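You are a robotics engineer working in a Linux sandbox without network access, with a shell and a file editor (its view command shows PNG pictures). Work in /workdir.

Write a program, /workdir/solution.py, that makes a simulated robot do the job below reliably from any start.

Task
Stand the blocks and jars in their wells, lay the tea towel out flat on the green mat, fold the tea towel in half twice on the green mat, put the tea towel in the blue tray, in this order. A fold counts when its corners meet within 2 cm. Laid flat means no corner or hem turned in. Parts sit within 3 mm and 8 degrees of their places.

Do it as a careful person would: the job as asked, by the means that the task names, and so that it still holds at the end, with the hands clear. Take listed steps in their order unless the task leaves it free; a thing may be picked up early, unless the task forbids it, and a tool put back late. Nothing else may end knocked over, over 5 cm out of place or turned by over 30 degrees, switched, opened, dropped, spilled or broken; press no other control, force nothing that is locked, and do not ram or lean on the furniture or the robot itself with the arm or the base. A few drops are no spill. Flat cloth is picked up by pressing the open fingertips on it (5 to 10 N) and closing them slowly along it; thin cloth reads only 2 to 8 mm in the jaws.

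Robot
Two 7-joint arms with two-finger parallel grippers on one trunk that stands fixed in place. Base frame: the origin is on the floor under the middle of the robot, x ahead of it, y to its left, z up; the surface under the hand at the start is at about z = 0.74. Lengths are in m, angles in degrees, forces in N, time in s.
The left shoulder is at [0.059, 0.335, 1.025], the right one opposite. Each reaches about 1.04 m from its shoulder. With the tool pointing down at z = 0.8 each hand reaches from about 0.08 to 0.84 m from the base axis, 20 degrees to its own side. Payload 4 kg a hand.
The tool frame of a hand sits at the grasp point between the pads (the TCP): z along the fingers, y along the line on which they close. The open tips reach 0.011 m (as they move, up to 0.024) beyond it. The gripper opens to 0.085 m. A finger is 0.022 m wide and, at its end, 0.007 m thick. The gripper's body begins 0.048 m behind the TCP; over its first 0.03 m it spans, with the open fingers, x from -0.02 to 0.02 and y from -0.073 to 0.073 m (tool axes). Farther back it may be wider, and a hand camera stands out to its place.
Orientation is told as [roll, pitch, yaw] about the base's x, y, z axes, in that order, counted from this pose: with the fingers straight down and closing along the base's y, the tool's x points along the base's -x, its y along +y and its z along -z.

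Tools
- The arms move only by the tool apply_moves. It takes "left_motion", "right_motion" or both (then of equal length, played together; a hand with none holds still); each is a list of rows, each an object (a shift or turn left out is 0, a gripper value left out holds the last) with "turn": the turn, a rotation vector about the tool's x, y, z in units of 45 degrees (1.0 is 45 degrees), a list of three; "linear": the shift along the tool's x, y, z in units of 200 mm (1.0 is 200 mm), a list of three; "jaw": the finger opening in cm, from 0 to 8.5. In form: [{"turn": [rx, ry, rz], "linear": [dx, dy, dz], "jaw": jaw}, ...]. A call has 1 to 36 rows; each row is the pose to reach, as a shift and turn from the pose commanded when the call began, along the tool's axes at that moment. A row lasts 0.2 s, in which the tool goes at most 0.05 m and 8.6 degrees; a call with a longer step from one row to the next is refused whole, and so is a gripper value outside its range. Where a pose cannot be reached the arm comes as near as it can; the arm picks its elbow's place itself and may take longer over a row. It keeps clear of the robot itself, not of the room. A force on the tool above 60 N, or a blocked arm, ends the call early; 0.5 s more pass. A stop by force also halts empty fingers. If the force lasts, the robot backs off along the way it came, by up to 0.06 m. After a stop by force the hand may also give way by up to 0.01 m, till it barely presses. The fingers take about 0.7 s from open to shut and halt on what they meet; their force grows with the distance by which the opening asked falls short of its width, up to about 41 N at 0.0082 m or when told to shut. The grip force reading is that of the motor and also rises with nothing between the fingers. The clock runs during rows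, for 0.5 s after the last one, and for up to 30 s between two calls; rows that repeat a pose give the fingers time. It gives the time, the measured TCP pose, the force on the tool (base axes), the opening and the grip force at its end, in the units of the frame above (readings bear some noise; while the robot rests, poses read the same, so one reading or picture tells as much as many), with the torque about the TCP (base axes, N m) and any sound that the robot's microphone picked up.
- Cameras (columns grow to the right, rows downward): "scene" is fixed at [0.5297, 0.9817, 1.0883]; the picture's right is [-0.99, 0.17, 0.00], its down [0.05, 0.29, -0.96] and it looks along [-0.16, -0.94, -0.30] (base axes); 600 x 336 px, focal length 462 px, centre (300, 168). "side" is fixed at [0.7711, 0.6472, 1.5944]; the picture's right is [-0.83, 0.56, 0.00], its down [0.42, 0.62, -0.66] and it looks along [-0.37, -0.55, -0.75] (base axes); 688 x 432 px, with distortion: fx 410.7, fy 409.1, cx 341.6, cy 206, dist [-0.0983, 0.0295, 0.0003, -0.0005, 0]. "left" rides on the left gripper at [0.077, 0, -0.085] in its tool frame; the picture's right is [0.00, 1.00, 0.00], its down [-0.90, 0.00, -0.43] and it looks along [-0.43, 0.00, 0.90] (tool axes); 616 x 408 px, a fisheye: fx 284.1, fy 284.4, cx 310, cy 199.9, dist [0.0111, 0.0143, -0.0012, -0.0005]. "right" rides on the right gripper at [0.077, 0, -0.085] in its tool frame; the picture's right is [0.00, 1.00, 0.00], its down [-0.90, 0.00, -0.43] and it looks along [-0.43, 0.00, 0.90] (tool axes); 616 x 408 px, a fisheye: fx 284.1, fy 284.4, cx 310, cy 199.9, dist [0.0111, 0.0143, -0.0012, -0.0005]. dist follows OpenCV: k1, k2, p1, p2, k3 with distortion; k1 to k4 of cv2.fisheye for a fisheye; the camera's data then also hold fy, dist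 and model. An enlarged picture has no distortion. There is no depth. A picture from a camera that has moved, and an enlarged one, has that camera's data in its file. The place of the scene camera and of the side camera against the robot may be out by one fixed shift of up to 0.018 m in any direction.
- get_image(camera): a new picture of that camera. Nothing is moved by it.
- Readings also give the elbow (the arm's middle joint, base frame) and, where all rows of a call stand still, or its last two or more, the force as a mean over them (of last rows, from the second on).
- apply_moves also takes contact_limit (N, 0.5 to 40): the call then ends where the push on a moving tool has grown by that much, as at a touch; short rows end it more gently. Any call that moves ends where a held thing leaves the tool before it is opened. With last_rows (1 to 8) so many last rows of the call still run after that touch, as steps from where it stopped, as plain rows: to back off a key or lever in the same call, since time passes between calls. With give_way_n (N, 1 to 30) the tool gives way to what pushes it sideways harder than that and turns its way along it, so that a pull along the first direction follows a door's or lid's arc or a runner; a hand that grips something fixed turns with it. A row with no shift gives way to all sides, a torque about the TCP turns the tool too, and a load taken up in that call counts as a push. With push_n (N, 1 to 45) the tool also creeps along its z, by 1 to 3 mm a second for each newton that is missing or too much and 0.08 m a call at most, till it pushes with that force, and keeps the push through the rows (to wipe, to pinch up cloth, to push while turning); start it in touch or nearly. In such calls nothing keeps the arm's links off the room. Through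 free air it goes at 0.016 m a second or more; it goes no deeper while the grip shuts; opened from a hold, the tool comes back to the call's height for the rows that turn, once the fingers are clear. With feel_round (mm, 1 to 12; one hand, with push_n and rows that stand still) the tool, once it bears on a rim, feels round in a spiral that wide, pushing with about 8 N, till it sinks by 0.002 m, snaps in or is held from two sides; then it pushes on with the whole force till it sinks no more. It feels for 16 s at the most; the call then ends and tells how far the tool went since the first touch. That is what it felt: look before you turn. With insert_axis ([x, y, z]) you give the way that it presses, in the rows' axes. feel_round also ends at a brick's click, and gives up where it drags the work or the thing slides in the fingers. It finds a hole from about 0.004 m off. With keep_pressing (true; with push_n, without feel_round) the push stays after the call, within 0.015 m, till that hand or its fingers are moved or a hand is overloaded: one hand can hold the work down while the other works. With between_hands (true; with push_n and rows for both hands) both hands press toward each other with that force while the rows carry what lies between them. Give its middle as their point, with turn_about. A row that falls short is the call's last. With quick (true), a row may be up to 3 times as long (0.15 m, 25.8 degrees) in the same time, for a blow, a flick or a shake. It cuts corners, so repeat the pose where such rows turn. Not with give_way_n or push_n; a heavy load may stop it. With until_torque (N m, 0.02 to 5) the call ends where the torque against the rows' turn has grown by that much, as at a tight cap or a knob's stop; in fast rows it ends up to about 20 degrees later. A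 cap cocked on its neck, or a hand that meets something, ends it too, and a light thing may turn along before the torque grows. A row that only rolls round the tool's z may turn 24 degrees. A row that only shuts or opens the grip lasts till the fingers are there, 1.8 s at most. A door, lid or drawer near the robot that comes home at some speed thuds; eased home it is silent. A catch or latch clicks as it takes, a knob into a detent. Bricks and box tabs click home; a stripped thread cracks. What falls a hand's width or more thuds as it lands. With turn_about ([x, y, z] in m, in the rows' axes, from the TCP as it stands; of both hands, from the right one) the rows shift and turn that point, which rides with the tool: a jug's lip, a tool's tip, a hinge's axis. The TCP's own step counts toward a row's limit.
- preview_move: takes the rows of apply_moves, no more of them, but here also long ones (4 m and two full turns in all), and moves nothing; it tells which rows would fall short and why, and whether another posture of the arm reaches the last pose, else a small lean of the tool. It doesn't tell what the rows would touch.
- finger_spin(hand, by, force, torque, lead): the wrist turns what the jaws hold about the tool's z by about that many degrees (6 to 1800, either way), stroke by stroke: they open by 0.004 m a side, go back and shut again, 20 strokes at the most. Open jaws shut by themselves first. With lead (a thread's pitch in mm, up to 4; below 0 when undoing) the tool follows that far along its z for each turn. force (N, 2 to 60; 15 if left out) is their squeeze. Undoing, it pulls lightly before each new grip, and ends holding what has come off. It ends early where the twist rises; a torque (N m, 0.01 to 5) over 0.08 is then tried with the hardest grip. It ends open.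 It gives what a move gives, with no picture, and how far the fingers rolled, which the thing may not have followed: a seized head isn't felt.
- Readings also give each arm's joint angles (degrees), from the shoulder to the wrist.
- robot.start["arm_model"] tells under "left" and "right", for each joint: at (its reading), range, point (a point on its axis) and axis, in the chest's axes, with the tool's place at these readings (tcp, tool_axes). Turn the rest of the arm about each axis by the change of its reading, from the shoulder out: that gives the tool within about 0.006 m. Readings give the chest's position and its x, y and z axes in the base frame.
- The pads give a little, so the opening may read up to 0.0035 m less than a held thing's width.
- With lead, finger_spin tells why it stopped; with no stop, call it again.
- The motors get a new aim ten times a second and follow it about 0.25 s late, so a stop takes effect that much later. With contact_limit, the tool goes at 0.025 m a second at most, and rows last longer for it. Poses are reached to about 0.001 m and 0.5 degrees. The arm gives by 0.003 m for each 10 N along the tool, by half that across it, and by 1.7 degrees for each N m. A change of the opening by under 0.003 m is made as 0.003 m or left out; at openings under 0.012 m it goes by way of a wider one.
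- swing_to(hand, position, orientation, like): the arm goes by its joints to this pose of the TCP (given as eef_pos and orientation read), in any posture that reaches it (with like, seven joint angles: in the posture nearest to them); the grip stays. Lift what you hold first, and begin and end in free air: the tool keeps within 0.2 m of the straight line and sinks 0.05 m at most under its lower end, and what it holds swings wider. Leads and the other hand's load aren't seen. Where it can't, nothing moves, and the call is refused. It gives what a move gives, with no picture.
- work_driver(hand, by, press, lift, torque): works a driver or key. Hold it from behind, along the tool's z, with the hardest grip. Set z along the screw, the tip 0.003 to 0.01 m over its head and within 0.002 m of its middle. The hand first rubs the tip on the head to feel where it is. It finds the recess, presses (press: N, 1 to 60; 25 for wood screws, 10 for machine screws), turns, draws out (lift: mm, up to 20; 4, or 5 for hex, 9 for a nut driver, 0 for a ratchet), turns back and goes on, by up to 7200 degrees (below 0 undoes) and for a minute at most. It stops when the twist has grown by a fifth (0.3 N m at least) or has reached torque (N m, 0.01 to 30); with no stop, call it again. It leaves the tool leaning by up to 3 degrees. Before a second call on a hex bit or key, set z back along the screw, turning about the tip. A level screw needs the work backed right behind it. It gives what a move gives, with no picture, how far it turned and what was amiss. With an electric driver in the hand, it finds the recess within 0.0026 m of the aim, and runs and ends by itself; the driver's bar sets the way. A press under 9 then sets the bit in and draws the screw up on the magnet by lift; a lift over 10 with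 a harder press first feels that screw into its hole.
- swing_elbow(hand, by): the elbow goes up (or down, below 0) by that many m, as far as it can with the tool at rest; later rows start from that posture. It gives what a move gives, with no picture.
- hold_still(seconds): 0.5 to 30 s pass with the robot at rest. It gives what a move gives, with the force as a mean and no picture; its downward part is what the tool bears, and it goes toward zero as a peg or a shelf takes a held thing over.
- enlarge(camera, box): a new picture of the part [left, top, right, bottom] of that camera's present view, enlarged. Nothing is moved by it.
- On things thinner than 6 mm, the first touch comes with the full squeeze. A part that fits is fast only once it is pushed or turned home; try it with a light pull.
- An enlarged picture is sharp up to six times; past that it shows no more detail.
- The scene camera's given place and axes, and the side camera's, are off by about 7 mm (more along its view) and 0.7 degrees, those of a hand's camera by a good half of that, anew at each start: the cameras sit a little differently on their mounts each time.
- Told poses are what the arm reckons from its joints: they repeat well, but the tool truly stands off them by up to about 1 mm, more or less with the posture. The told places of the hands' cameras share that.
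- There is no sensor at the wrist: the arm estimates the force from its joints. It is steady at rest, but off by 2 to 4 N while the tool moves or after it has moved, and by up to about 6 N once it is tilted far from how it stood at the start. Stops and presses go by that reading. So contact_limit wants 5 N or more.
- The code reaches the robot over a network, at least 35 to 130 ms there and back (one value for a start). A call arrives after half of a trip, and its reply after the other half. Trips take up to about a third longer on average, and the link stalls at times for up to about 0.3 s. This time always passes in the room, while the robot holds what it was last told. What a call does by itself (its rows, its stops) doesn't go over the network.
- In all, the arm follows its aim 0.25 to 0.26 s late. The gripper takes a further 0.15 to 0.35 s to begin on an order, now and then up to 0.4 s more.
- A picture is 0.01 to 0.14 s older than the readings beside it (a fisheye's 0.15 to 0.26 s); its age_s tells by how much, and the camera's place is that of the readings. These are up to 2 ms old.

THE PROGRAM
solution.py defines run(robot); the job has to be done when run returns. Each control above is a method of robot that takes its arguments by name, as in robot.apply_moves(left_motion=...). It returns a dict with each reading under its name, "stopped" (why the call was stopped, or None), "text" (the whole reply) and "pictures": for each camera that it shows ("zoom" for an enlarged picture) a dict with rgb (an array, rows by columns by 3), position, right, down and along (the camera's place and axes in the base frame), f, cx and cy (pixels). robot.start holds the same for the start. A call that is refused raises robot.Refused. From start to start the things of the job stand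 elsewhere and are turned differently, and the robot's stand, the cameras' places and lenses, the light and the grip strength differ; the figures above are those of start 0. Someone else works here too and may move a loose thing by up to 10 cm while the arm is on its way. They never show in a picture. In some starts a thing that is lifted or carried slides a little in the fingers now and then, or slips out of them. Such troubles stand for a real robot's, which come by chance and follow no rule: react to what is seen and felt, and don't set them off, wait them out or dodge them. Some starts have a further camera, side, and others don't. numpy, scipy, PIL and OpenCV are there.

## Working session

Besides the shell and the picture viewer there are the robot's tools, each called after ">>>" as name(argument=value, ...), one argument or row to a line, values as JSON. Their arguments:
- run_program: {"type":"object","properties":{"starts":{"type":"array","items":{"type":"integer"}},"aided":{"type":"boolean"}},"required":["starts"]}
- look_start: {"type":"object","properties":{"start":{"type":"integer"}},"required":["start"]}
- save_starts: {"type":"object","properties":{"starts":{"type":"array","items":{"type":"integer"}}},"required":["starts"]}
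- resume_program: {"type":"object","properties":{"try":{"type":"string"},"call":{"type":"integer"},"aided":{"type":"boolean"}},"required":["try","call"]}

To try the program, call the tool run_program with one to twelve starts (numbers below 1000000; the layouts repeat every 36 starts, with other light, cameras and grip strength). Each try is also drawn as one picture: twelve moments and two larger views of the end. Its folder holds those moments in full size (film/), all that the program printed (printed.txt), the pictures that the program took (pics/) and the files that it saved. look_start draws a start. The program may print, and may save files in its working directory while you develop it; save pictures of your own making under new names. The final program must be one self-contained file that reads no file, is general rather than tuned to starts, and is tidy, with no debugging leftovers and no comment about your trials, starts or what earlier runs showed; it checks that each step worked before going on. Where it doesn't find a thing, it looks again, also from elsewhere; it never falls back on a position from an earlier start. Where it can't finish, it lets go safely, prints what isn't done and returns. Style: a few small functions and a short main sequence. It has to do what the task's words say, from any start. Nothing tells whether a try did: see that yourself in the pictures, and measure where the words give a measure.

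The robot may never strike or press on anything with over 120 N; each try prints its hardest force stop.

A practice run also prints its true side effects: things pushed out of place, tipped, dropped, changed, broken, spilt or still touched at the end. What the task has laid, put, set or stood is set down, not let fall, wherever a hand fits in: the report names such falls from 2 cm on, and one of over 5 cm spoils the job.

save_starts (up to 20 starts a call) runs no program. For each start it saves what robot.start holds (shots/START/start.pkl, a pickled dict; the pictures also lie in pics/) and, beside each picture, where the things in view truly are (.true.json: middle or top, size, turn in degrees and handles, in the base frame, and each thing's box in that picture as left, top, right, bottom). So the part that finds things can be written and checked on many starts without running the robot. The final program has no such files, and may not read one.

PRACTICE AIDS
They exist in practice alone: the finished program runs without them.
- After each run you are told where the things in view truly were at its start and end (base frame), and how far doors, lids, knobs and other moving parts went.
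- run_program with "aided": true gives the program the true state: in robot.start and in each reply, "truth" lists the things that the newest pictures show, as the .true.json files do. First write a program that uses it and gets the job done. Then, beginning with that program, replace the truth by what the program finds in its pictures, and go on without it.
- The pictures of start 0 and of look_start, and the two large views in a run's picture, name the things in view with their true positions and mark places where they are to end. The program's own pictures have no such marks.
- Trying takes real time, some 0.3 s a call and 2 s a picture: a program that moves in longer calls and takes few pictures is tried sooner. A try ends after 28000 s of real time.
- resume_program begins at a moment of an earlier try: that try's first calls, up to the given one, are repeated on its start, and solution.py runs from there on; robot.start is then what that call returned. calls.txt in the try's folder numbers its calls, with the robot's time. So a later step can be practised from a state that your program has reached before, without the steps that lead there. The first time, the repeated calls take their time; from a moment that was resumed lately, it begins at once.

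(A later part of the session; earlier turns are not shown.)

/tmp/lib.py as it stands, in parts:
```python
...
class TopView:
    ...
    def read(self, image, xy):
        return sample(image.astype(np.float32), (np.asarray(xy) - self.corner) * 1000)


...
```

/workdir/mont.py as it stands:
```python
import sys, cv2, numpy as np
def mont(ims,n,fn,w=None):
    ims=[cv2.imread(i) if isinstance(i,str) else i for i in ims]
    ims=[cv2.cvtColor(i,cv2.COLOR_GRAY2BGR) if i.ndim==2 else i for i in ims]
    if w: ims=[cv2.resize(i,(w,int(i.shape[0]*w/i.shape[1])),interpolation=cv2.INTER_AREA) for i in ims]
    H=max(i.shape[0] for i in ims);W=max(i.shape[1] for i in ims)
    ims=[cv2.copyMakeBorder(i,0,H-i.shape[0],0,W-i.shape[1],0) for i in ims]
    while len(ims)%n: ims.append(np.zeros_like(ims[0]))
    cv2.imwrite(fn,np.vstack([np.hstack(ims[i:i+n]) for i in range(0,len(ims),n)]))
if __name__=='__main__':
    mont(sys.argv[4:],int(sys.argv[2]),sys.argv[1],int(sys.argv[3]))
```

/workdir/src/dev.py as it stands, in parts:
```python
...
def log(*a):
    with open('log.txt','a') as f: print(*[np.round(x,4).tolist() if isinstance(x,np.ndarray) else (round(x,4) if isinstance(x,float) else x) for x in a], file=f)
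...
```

```bash
cd /workdir && python3 - <<'EOF'
import glob,re,pickle,numpy as np
n=ok=0
for r in sorted(glob.glob('runs/044_*')):
    L=open(r+'/log.txt').read().split('== PARTS')[0].split('\n'); L=[l for l in L if not l.startswith('#')]
    for i,l in enumerate(L):
        if l.startswith('held'):
            H=[]
            for m in L[i+1:]:
                if m.startswith('lowered'): H.append(eval(m[8:m.index(']')+1]))
                else: break
            n+=1
            if H and H[0][2]<3: ok+=1; continue
            plan=[x for x in L[:i] if x.startswith('PLAN')][-1]
            print(r[-3:],l[5:80],'|',L[i-1][7:24],'|',plan[plan.index('('):],[round(h[2],1) for h in H],'first',np.round(H[0][:2],1) if H else '')
print(n,ok)
EOF
```

```text
253 58 round tilt 0 sc 0.00 | round tilt 0 d [0.9, 0.5, -0.3] yaw -11.3 | [0.7206, -0.7065, | (-161, [-0.0, 0.0]) (-150, [0.0, -0.0]) [10.8, 10.8, -0.6] first [-0.2 -0.1]
253 104 six-s tilt 0 sc 0.00 | six-s tilt 8 d [-0.0, -0.3, 2.7] yaw -0.2 | [-0.0129, -0.0153 | (-121, [-0.0, -21.0]) (-153, [-0.0, -0.0]) [13.1, 12.6, 12.3, 12.3, 11.9, 12.2, 11.9, 12.0, 13.8, 13.5, 13.0, 12.9, 12.5, 1.7] first [-0.5  0.4]
253 186 three tilt 0 sc 0.00 | three tilt 1 d [8.9, 4.4, -0.2] yaw 6.9 | [-0.3073, -0.1709 | (-150, [-9.0, -5.0]) (-173, [-10.0, -1.0]) [11.2, 11.0, 11.2, 11.2, 11.2, 10.9, 11.2, 10.9, 11.1, 11.0, 11.2, 11.1, 11.0, 10.8, 11.0, 11.1, 11.4, 11.0, -0.4] first [-0.4 -0.1]
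253 300 three tilt 0 sc 0.00 | three tilt 4 d [9.2, 5.0, 4.4] yaw 1.0 | [-0.0984, -0.0151 | (-152, [-9.0, -5.0]) (-167, [-10.0, -2.0]) [4.5] first [-0.7 -0. ]
261 121 oblon tilt 0 sc 0.00 | oblon tilt 0 d [-0.3, 0.4, 0.0] yaw -0.5 | [0.3179, 0.806, - | (-147, [-0.0, 0.0]) (-155, [0.0, -0.0]) [10.5, 10.4, -0.9] first [1.  0.2]
261 146 round tilt 0 sc 0.00 | round tilt 1 d [0.0, 1.1, 0.3] yaw -4.9 | [-0.3891, -0.4923 | (-168, [-0.0, 0.0]) (-157, [0.0, -0.0]) [10.1, 10.7, -1.3] first [-0.3  0.6]
262 142 round tilt 0 sc 0.00 | round tilt 1 d [5.7, 4.5, 3.8] yaw -13.2 | [0.5814, -0.782,  | (-178, [0.0, 0.0]) (-144, [-0.0, -0.0]) [15.0, 15.0, 14.8, 15.0, 14.9, 14.9, 15.0, 15.0, 15.0, 14.8, 14.9, 15.0, 15.0, 15.1, 14.9, 14.8, 15.2, 14.8, 4.1] first [ 0.8 -0. ]
273 121 squar tilt 0 sc 0.00 | squar tilt 0 d [0.9, 1.0, -0.2] yaw 0.1 | [0.7525, -0.0883, | (-136, [-0.0, 0.0]) (-133, [-0.0, -0.0]) [9.7, 10.7, -0.7] first [ 0.1 -0.2]
274 58 six-s tilt 0 sc 0.00 | six-s tilt 1 d [1.6, 1.0, 0.3] yaw 0.1 | [-0.0623, -0.6227 | (-150, [0.0, -22.0]) (-167, [0.0, -0.0]) [10.3, -0.2] first [ 0.3 -0.5]
278 163 oblon tilt 0 sc 0.00 | oblon tilt 2 d [0.3, 0.9, -0.0] yaw -3.3 | [-0.1245, 0.2521, | (-150, [13.0, -5.0]) (-183, [-10.0, 0.0]) [10.6, 8.9, 7.9] first [ 1. -0.]
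281 58 round tilt 0 sc 0.00 | round tilt 1 d [-0.8, -0.3, -0.1] yaw 11.5 | [0.5557, -0.3844, | (-169, [0.0, 0.0]) (-159, [0.0, -0.0]) [10.9, 11.1, -0.9] first [-0.1 -0.2]
283 100 round tilt 0 sc 0.00 | round tilt 2 d [-16.8, -1.2, 17.4] yaw 5.7 | [-0.3423, -1.8889 | (-210, [-0.0, 21.0]) (-173, [0.0, -0.0]) [] first 
283 162 three tilt 0 sc 0.00 | three tilt 1 d [7.7, -5.0, 0.7] yaw -0.4 | [0.6133, 0.2936,  | (-114, [0.0, 0.0]) (-172, [-0.0, -0.0]) [10.9, 11.0, -1.1] first [-0.5 -0.6]
283 187 oblon tilt 0 sc 0.00 | oblon tilt 0 d [-3.8, -5.3, 2.8] yaw -0.6 | [-0.4843, -1.3522 | (-224, [-0.0, 21.0]) (-134, [-0.0, -0.0]) [14.5, 14.3, 14.3, 14.3, 14.2, 14.3, 14.2, 14.4, 14.3, 14.3, 14.3, 14.1, 14.2, 14.2, 14.4, 14.4, 14.3, 14.3, 4.2] first [-0.7  0.1]
283 259 round tilt 0 sc 0.00 | round tilt 1 d [-1.1, 0.3, -0.5] yaw -14.9 | [0.32, -1.0847, 0 | (-166, [-0.0, 0.0]) (-149, [-0.0, -0.0]) [10.8, 11.1, 10.6, 10.5, 10.9, 10.8, 10.8, 10.6, 11.0, 11.0, 10.9, 10.7, 10.6, -1.0] first [-0.4  0.1]
285 100 oblon tilt 0 sc 0.00 | oblon tilt 0 d [-0.4, -0.3, -0.3] yaw 0.6 | [0.042, 0.4781, - | (-174, [0.0, 0.0]) (-182, [0.0, -0.0]) [10.2, 10.1, 9.1, 9.0, 9.0, 8.2, 6.5] first [0.4 0.6]
287 159 squar tilt 0 sc 0.00 | squar tilt 0 d [0.3, 0.1, 0.2] yaw 0.2 | [0.2662, 1.3764,  | (-132, [-0.0, 0.0]) (-176, [-0.0, -0.0]) [10.4, 10.7, 9.8, 10.5, -1.1] first [-0.2 -0.2]
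287 188 three tilt 0 sc 0.00 | three tilt 1 d [-0.6, 0.6, 0.2] yaw -0.5 | [-0.5444, -0.8746 | (-159, [-9.0, -4.0]) (-196, [-10.0, 3.0]) [9.9, 9.3, 9.2, 8.5, 8.9, 8.8, 8.5, 8.6, 8.2, 7.1] first [ 0.2 -0.2]
292 163 three tilt 0 sc 0.00 | three tilt 1 d [-0.9, 0.5, -0.6] yaw 0.8 | [1.2351, 0.2461,  | (-175, [-10.0, -1.0]) (-180, [-10.0, 0.0]) [9.6, 10.7, -1.1] first [-0.3  0.2]
89 70
```

```bash
cd /workdir && wc -l src/*.py && cat bx.sh rl.sh && cat src/core.py
```

```text
   243 src/core.py
    99 src/dev.py
   107 src/dev0.py
    14 src/e1.py
     6 src/e10.py
    10 src/e11.py
    30 src/e12.py
    36 src/e13.py
    12 src/e14.py
     7 src/e15.py
    28 src/e2.py
    43 src/e3.py
     8 src/e4.py
    17 src/e5.py
    10 src/e6.py
    14 src/e7.py
    32 src/e8.py
    15 src/e9.py
    32 src/off.py
   288 src/parts.py
   325 src/seeing.py
   646 src/towel.py
   257 src/vision.py
    20 src/x.py
    92 src/xlib.py
  2391 total
cd /workdir; cat src/{core,vision,seeing,parts,towel,dev,xlib,$1}.py > solution.py; python3 /tmp/names.py solution.py | head -1
cd /workdir; date +%T; for R in runs/$1_*; do grep -v "^#\|^SEE\|^TOWEL\|^{" $R/log.txt | cut -c1-170; grep "short\|REFUSED\|force" $R/log.txt | grep "^#" | sed 's/F\[[^]]*\]//g' | cut -c1-250; done; python3 mont.py v/m.png ${2:-4} ${3:-390} runs/$1_*/s*.jpg
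"""Seat the printing blocks and ink jars, then flatten the tea towel, fold it twice and put it in the tray."""
from dataclasses import dataclass, field, replace
from itertools import product, takewhile

import cv2
import numpy as np
from scipy import ndimage
from scipy.optimize import least_squares
from scipy.spatial.transform import Rotation

HANDS = ("left", "right")
SIDE = {"left": 1, "right": -1}
OTHER = {"left": "right", "right": "left"}
SHOULDER = {"left": np.array([0.06, 0.33, 1.025]), "right": np.array([0.06, -0.33, 1.025])}
UPPER_ARM, FOREARM, HAND_LENGTH = 0.4208, 0.3143, 0.3095
FINGERS_DOWN = np.diag([-1.0, 1.0, -1.0])
UP = np.array([0.0, 0.0, 1.0])
TABLE_Z = 0.74
FREE_Z = 0.90
WIDE = 0.085


class Trouble(Exception):
    """A step did not work out."""


# ---------------------------------------------------------------- geometry

def unit(v):
    return np.asarray(v, float) / max(np.linalg.norm(v), 1e-12)


def heading(v):
    return float(np.degrees(np.arctan2(v[1], v[0])))


def direction(degrees):
    return np.array([np.cos(np.radians(degrees)), np.sin(np.radians(degrees))])


def left_of(v):
    return np.array([-v[1], v[0]])


def at(xy, z):
    return np.array([xy[0], xy[1], z])


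def wrap(angle, period=360.0):
    return (angle + period / 2) % period - period / 2


def turn(rotation_vector):
    return Rotation.from_rotvec(rotation_vector).as_matrix()


def about_z(degrees):
    return turn(UP * np.radians(degrees))


def leaning(lean):
    """The turn that swings the downward direction toward `lean` (x, y), by its length in degrees."""
    return turn(np.radians([lean[1], -lean[0], 0.0]))


def lean_of(downward):
    return unit(downward[:2]) * np.degrees(np.arccos(np.clip(-unit(downward)[2], -1, 1)))


# ---------------------------------------------------------------- the arms

@dataclass
class Pose:
    """A tool pose. The yaw is not wrapped, so a move between two poses winds the wrist the intended way."""
    pos: np.ndarray
    yaw: float
    lean: np.ndarray = field(default_factory=lambda: np.zeros(2))
    jaw: float = None

    @property
    def axes(self):
        return leaning(self.lean) @ about_z(self.yaw) @ FINGERS_DOWN

    def moved(self, shift, **changes):
        return replace(self, pos=self.pos + shift, **changes)

    def toward(self, other, share):
        return Pose(self.pos + (other.pos - self.pos) * share, self.yaw + (other.yaw - self.yaw) * share,
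                    self.lean + (other.lean - self.lean) * share, other.jaw)


def pose_from(pos, axes, near_yaw):
    lean = lean_of(axes[:, 2])
    yaw = heading((leaning(lean).T @ axes @ FINGERS_DOWN)[:, 0])
    return Pose(np.array(pos, float), near_yaw + wrap(yaw - near_yaw), lean)


def easy_yaw(hand, pos, yaw, period=180.0, near=None):
    """Of the yaws equal to `yaw` modulo `period`, one well inside the wrist's range (the nearest to `near`)."""
    middle = heading(np.asarray(pos)[:2] - SHOULDER[hand][:2]) - 180
    options = middle + wrap(yaw - middle, period) + period * np.arange(-6, 7)
    options = options[np.abs(options - middle) <= max(150, period / 2)]
    return float(options[np.argmin(np.abs(options - (middle if near is None else near)))])


def posture(hand, pose):
    """The wrist's distance from the shoulder and rough joint angles for a pose, with the elbow up."""
    to_wrist = pose.pos - HAND_LENGTH * pose.axes[:, 2] - SHOULDER[hand]
    span, azimuth = np.linalg.norm(to_wrist), heading(to_wrist)
    shoulder_angle, wrist_angle = (np.degrees(np.arccos(np.clip((a * a + span * span - b * b) / (2 * a * span), -1, 1)))
                                   for a, b in ((UPPER_ARM, FOREARM), (FOREARM, UPPER_ARM)))
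    upper_arm = np.degrees(np.arccos(to_wrist[2] / span)) - shoulder_angle
    elbow = shoulder_angle + wrist_angle
    forearm = at(direction(azimuth) * np.sin(np.radians(upper_arm + elbow)), np.cos(np.radians(upper_arm + elbow)))
    wrist = np.degrees(np.arccos(np.clip(forearm @ pose.axes[:, 2], -1, 1)))
    return span, [-SIDE[hand] * azimuth, upper_arm, 0.0, elbow, 0.0, wrist, SIDE[hand] * (azimuth - 180 - pose.yaw)]


def arm_margin(hand, pose):
    """How far, roughly in degrees, the joints stay from their awkward ends; below 0 the pose is out of easy reach."""
    span, joints = posture(hand, pose)
    return min((0.712 - span) * 400, (span - 0.262) * 400, joints[1] - 6, 112 - joints[5])


def reachable(hand, pose, way=None):
    """The pose, with the fingers leaning as far as its reach needs: along `way`, or else in line with the shoulder."""
    way = unit((pose.pos - SHOULDER[hand])[:2] if way is None else way)
    options = (replace(pose, lean=pose.lean + way * extra) for extra in sorted(range(-50, 62), key=abs))
    return max(options, key=lambda option: min(arm_margin(hand, option), 0))


def tip_reach(opening):
    """How far the fingertips reach beyond the tool's point."""
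    return 0.025 - 0.014 * (opening / WIDE) ** 2.6


def hand_boxes(pose, opening):
    """The corners of boxes round the two pads, the two fingers, the gripper's body and its camera."""
    tip, half = tip_reach(opening), opening / 2
    spans = [((-0.0115, 0.0115), (side * half, side * (half + 0.008)), (tip - 0.04, tip)) for side in (1, -1)]
    spans += [((-0.013, 0.013), (side * half, side * (half + 0.022)), (tip - 0.07, tip - 0.022)) for side in (1, -1)]
    spans += [((-0.035, 0.035), (-0.06, 0.06), (-0.16, -0.05)), ((0.05, 0.105), (-0.03, 0.03), (-0.13, -0.07))]
    return np.array([list(product(*span)) for span in spans]) @ pose.axes.T + pose.pos


class Arms:
    """The robot with its latest readings, driven by poses in the base frame."""

    def __init__(self, robot):
        self.robot = robot
        self.reading = robot.start
        self.yaw = {hand: 0.0 for hand in HANDS}

    def pose(self, hand):
        axes = Rotation.from_euler("xyz", self.reading[hand + "_orientation"], degrees=True).as_matrix()
        return pose_from(self.reading[hand + "_eef_pos"], axes @ FINGERS_DOWN, self.yaw[hand])

    def width(self, hand):
        return self.reading[hand + "_width"]

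    def force(self, hand):
        return np.array(self.reading[hand + "_ft_force"])

    def rest(self, seconds=0.5):
        self.reading = self.robot.hold_still(seconds=seconds)

    def play(self, paths, **options):
        """Runs one call of rows through the given poses; tells why it was stopped, if it was."""
        motions = {}
        for hand, path in paths.items():
            start = self.pose(hand)
            motions[hand + "_motion"] = [self.row(start, pose) for pose in path]
        self.reading = self.robot.apply_moves(**motions, **options)
        for hand, path in paths.items():
            self.yaw[hand] = min(path, key=lambda pose: np.linalg.norm(pose.axes - self.pose(hand).axes)).yaw
        return self.reading["stopped"]

    @staticmethod
    def row(start, pose):
        row = {"linear": (start.axes.T @ (pose.pos - start.pos) / 0.2).tolist(),
               "turn": (Rotation.from_matrix(start.axes.T @ pose.axes).as_rotvec() / (np.pi / 4)).tolist()}
        if pose.jaw is not None:
            row["jaw"] = float(np.clip(pose.jaw, 0, WIDE) * 100)
        return row

    def move(self, goals, step=0.045, **options):
        """Takes each hand through its poses in step with the other; tells why it was stopped, if it was."""
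        legs = {hand: [self.pose(hand)] + (goal if isinstance(goal, list) else [goal]) for hand, goal in goals.items()}
        paths = {hand: [] for hand in legs}
        for i in range(1, max(map(len, legs.values()))):
            ends = {hand: (leg[min(i, len(leg)) - 1], leg[min(i, len(leg) - 1)]) for hand, leg in legs.items()}
            count = max(self.rows_between(a, b, step) for a, b in ends.values())
            for hand, (a, b) in ends.items():
                paths[hand] += [a.toward(b, (k + 1) / count) for k in range(count)]
        total = len(next(iter(paths.values())))
        size = int(np.ceil(total / np.ceil(total / 36)))
        for first in range(0, total, size):
            part = {hand: path[first:first + size] for hand, path in paths.items()}
            stopped = self.play(part, **options)
            if stopped:
                return stopped
            if any(self.rows_between(self.pose(hand), path[-1], 0.012, 4.0) > 1 for hand, path in part.items()):
                return "fell short"
        return None

    @staticmethod
    def rows_between(a, b, step, degrees=8.2):
        angle = np.hypot(b.yaw - a.yaw, np.linalg.norm(b.lean - a.lean))
        stretch = 1 + 0.3 * np.sin(np.radians(max(np.linalg.norm(a.lean), np.linalg.norm(b.lean)) / 2))
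        return max(1, int(np.ceil(np.linalg.norm(b.pos - a.pos) / step)), int(np.ceil(angle * stretch / degrees)))

    def go(self, goals, **options):
        """A move that has to arrive."""
        stopped = self.move(goals, **options)
        if stopped == "fell short" or (stopped and "left the tool" in stopped and all(self.width(hand) > 0.03 for hand in goals)):
            last = {hand: goal[-1] if isinstance(goal, list) else goal for hand, goal in goals.items()}
            stopped = self.move(last, **options)
        if stopped:
            raise Trouble(f"the arm did not arrive ({stopped})")

    def swing(self, hand, pose):
        """Takes a hand through free air to a pose, joint by joint, and leaves its elbow up."""
        angles = Rotation.from_matrix(pose.axes @ FINGERS_DOWN).as_euler("xyz", degrees=True)
        try:
            self.reading = self.robot.swing_to(hand=hand, position=pose.pos.tolist(), orientation=angles.tolist(),
                                               like=[float(angle) for angle in posture(hand, pose)[1]])
        except self.robot.Refused:
            return self.go({hand: pose})
        self.yaw[hand] = pose.yaw
        if self.reading["stopped"]:
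            raise Trouble(f"the arm did not arrive ({self.reading['stopped']})")

    def travel(self, hand, pose):
        """Takes a hand up, across in free air and down to a pose."""
        here = self.pose(hand)
        if here.pos[2] < FREE_Z - 0.01:
            self.go({hand: reachable(hand, replace(here, pos=at(here.pos, FREE_Z)))})
        self.swing(hand, reachable(hand, replace(pose, pos=at(pose.pos, max(pose.pos[2], FREE_Z)))))
        if pose.pos[2] < FREE_Z or (pose.jaw is not None and abs(pose.jaw - self.width(hand)) > 0.003):
            self.go({hand: pose})

    def set_jaws(self, widths):
        self.play({hand: [replace(self.pose(hand), jaw=width)] * 2 for hand, width in widths.items()})
```

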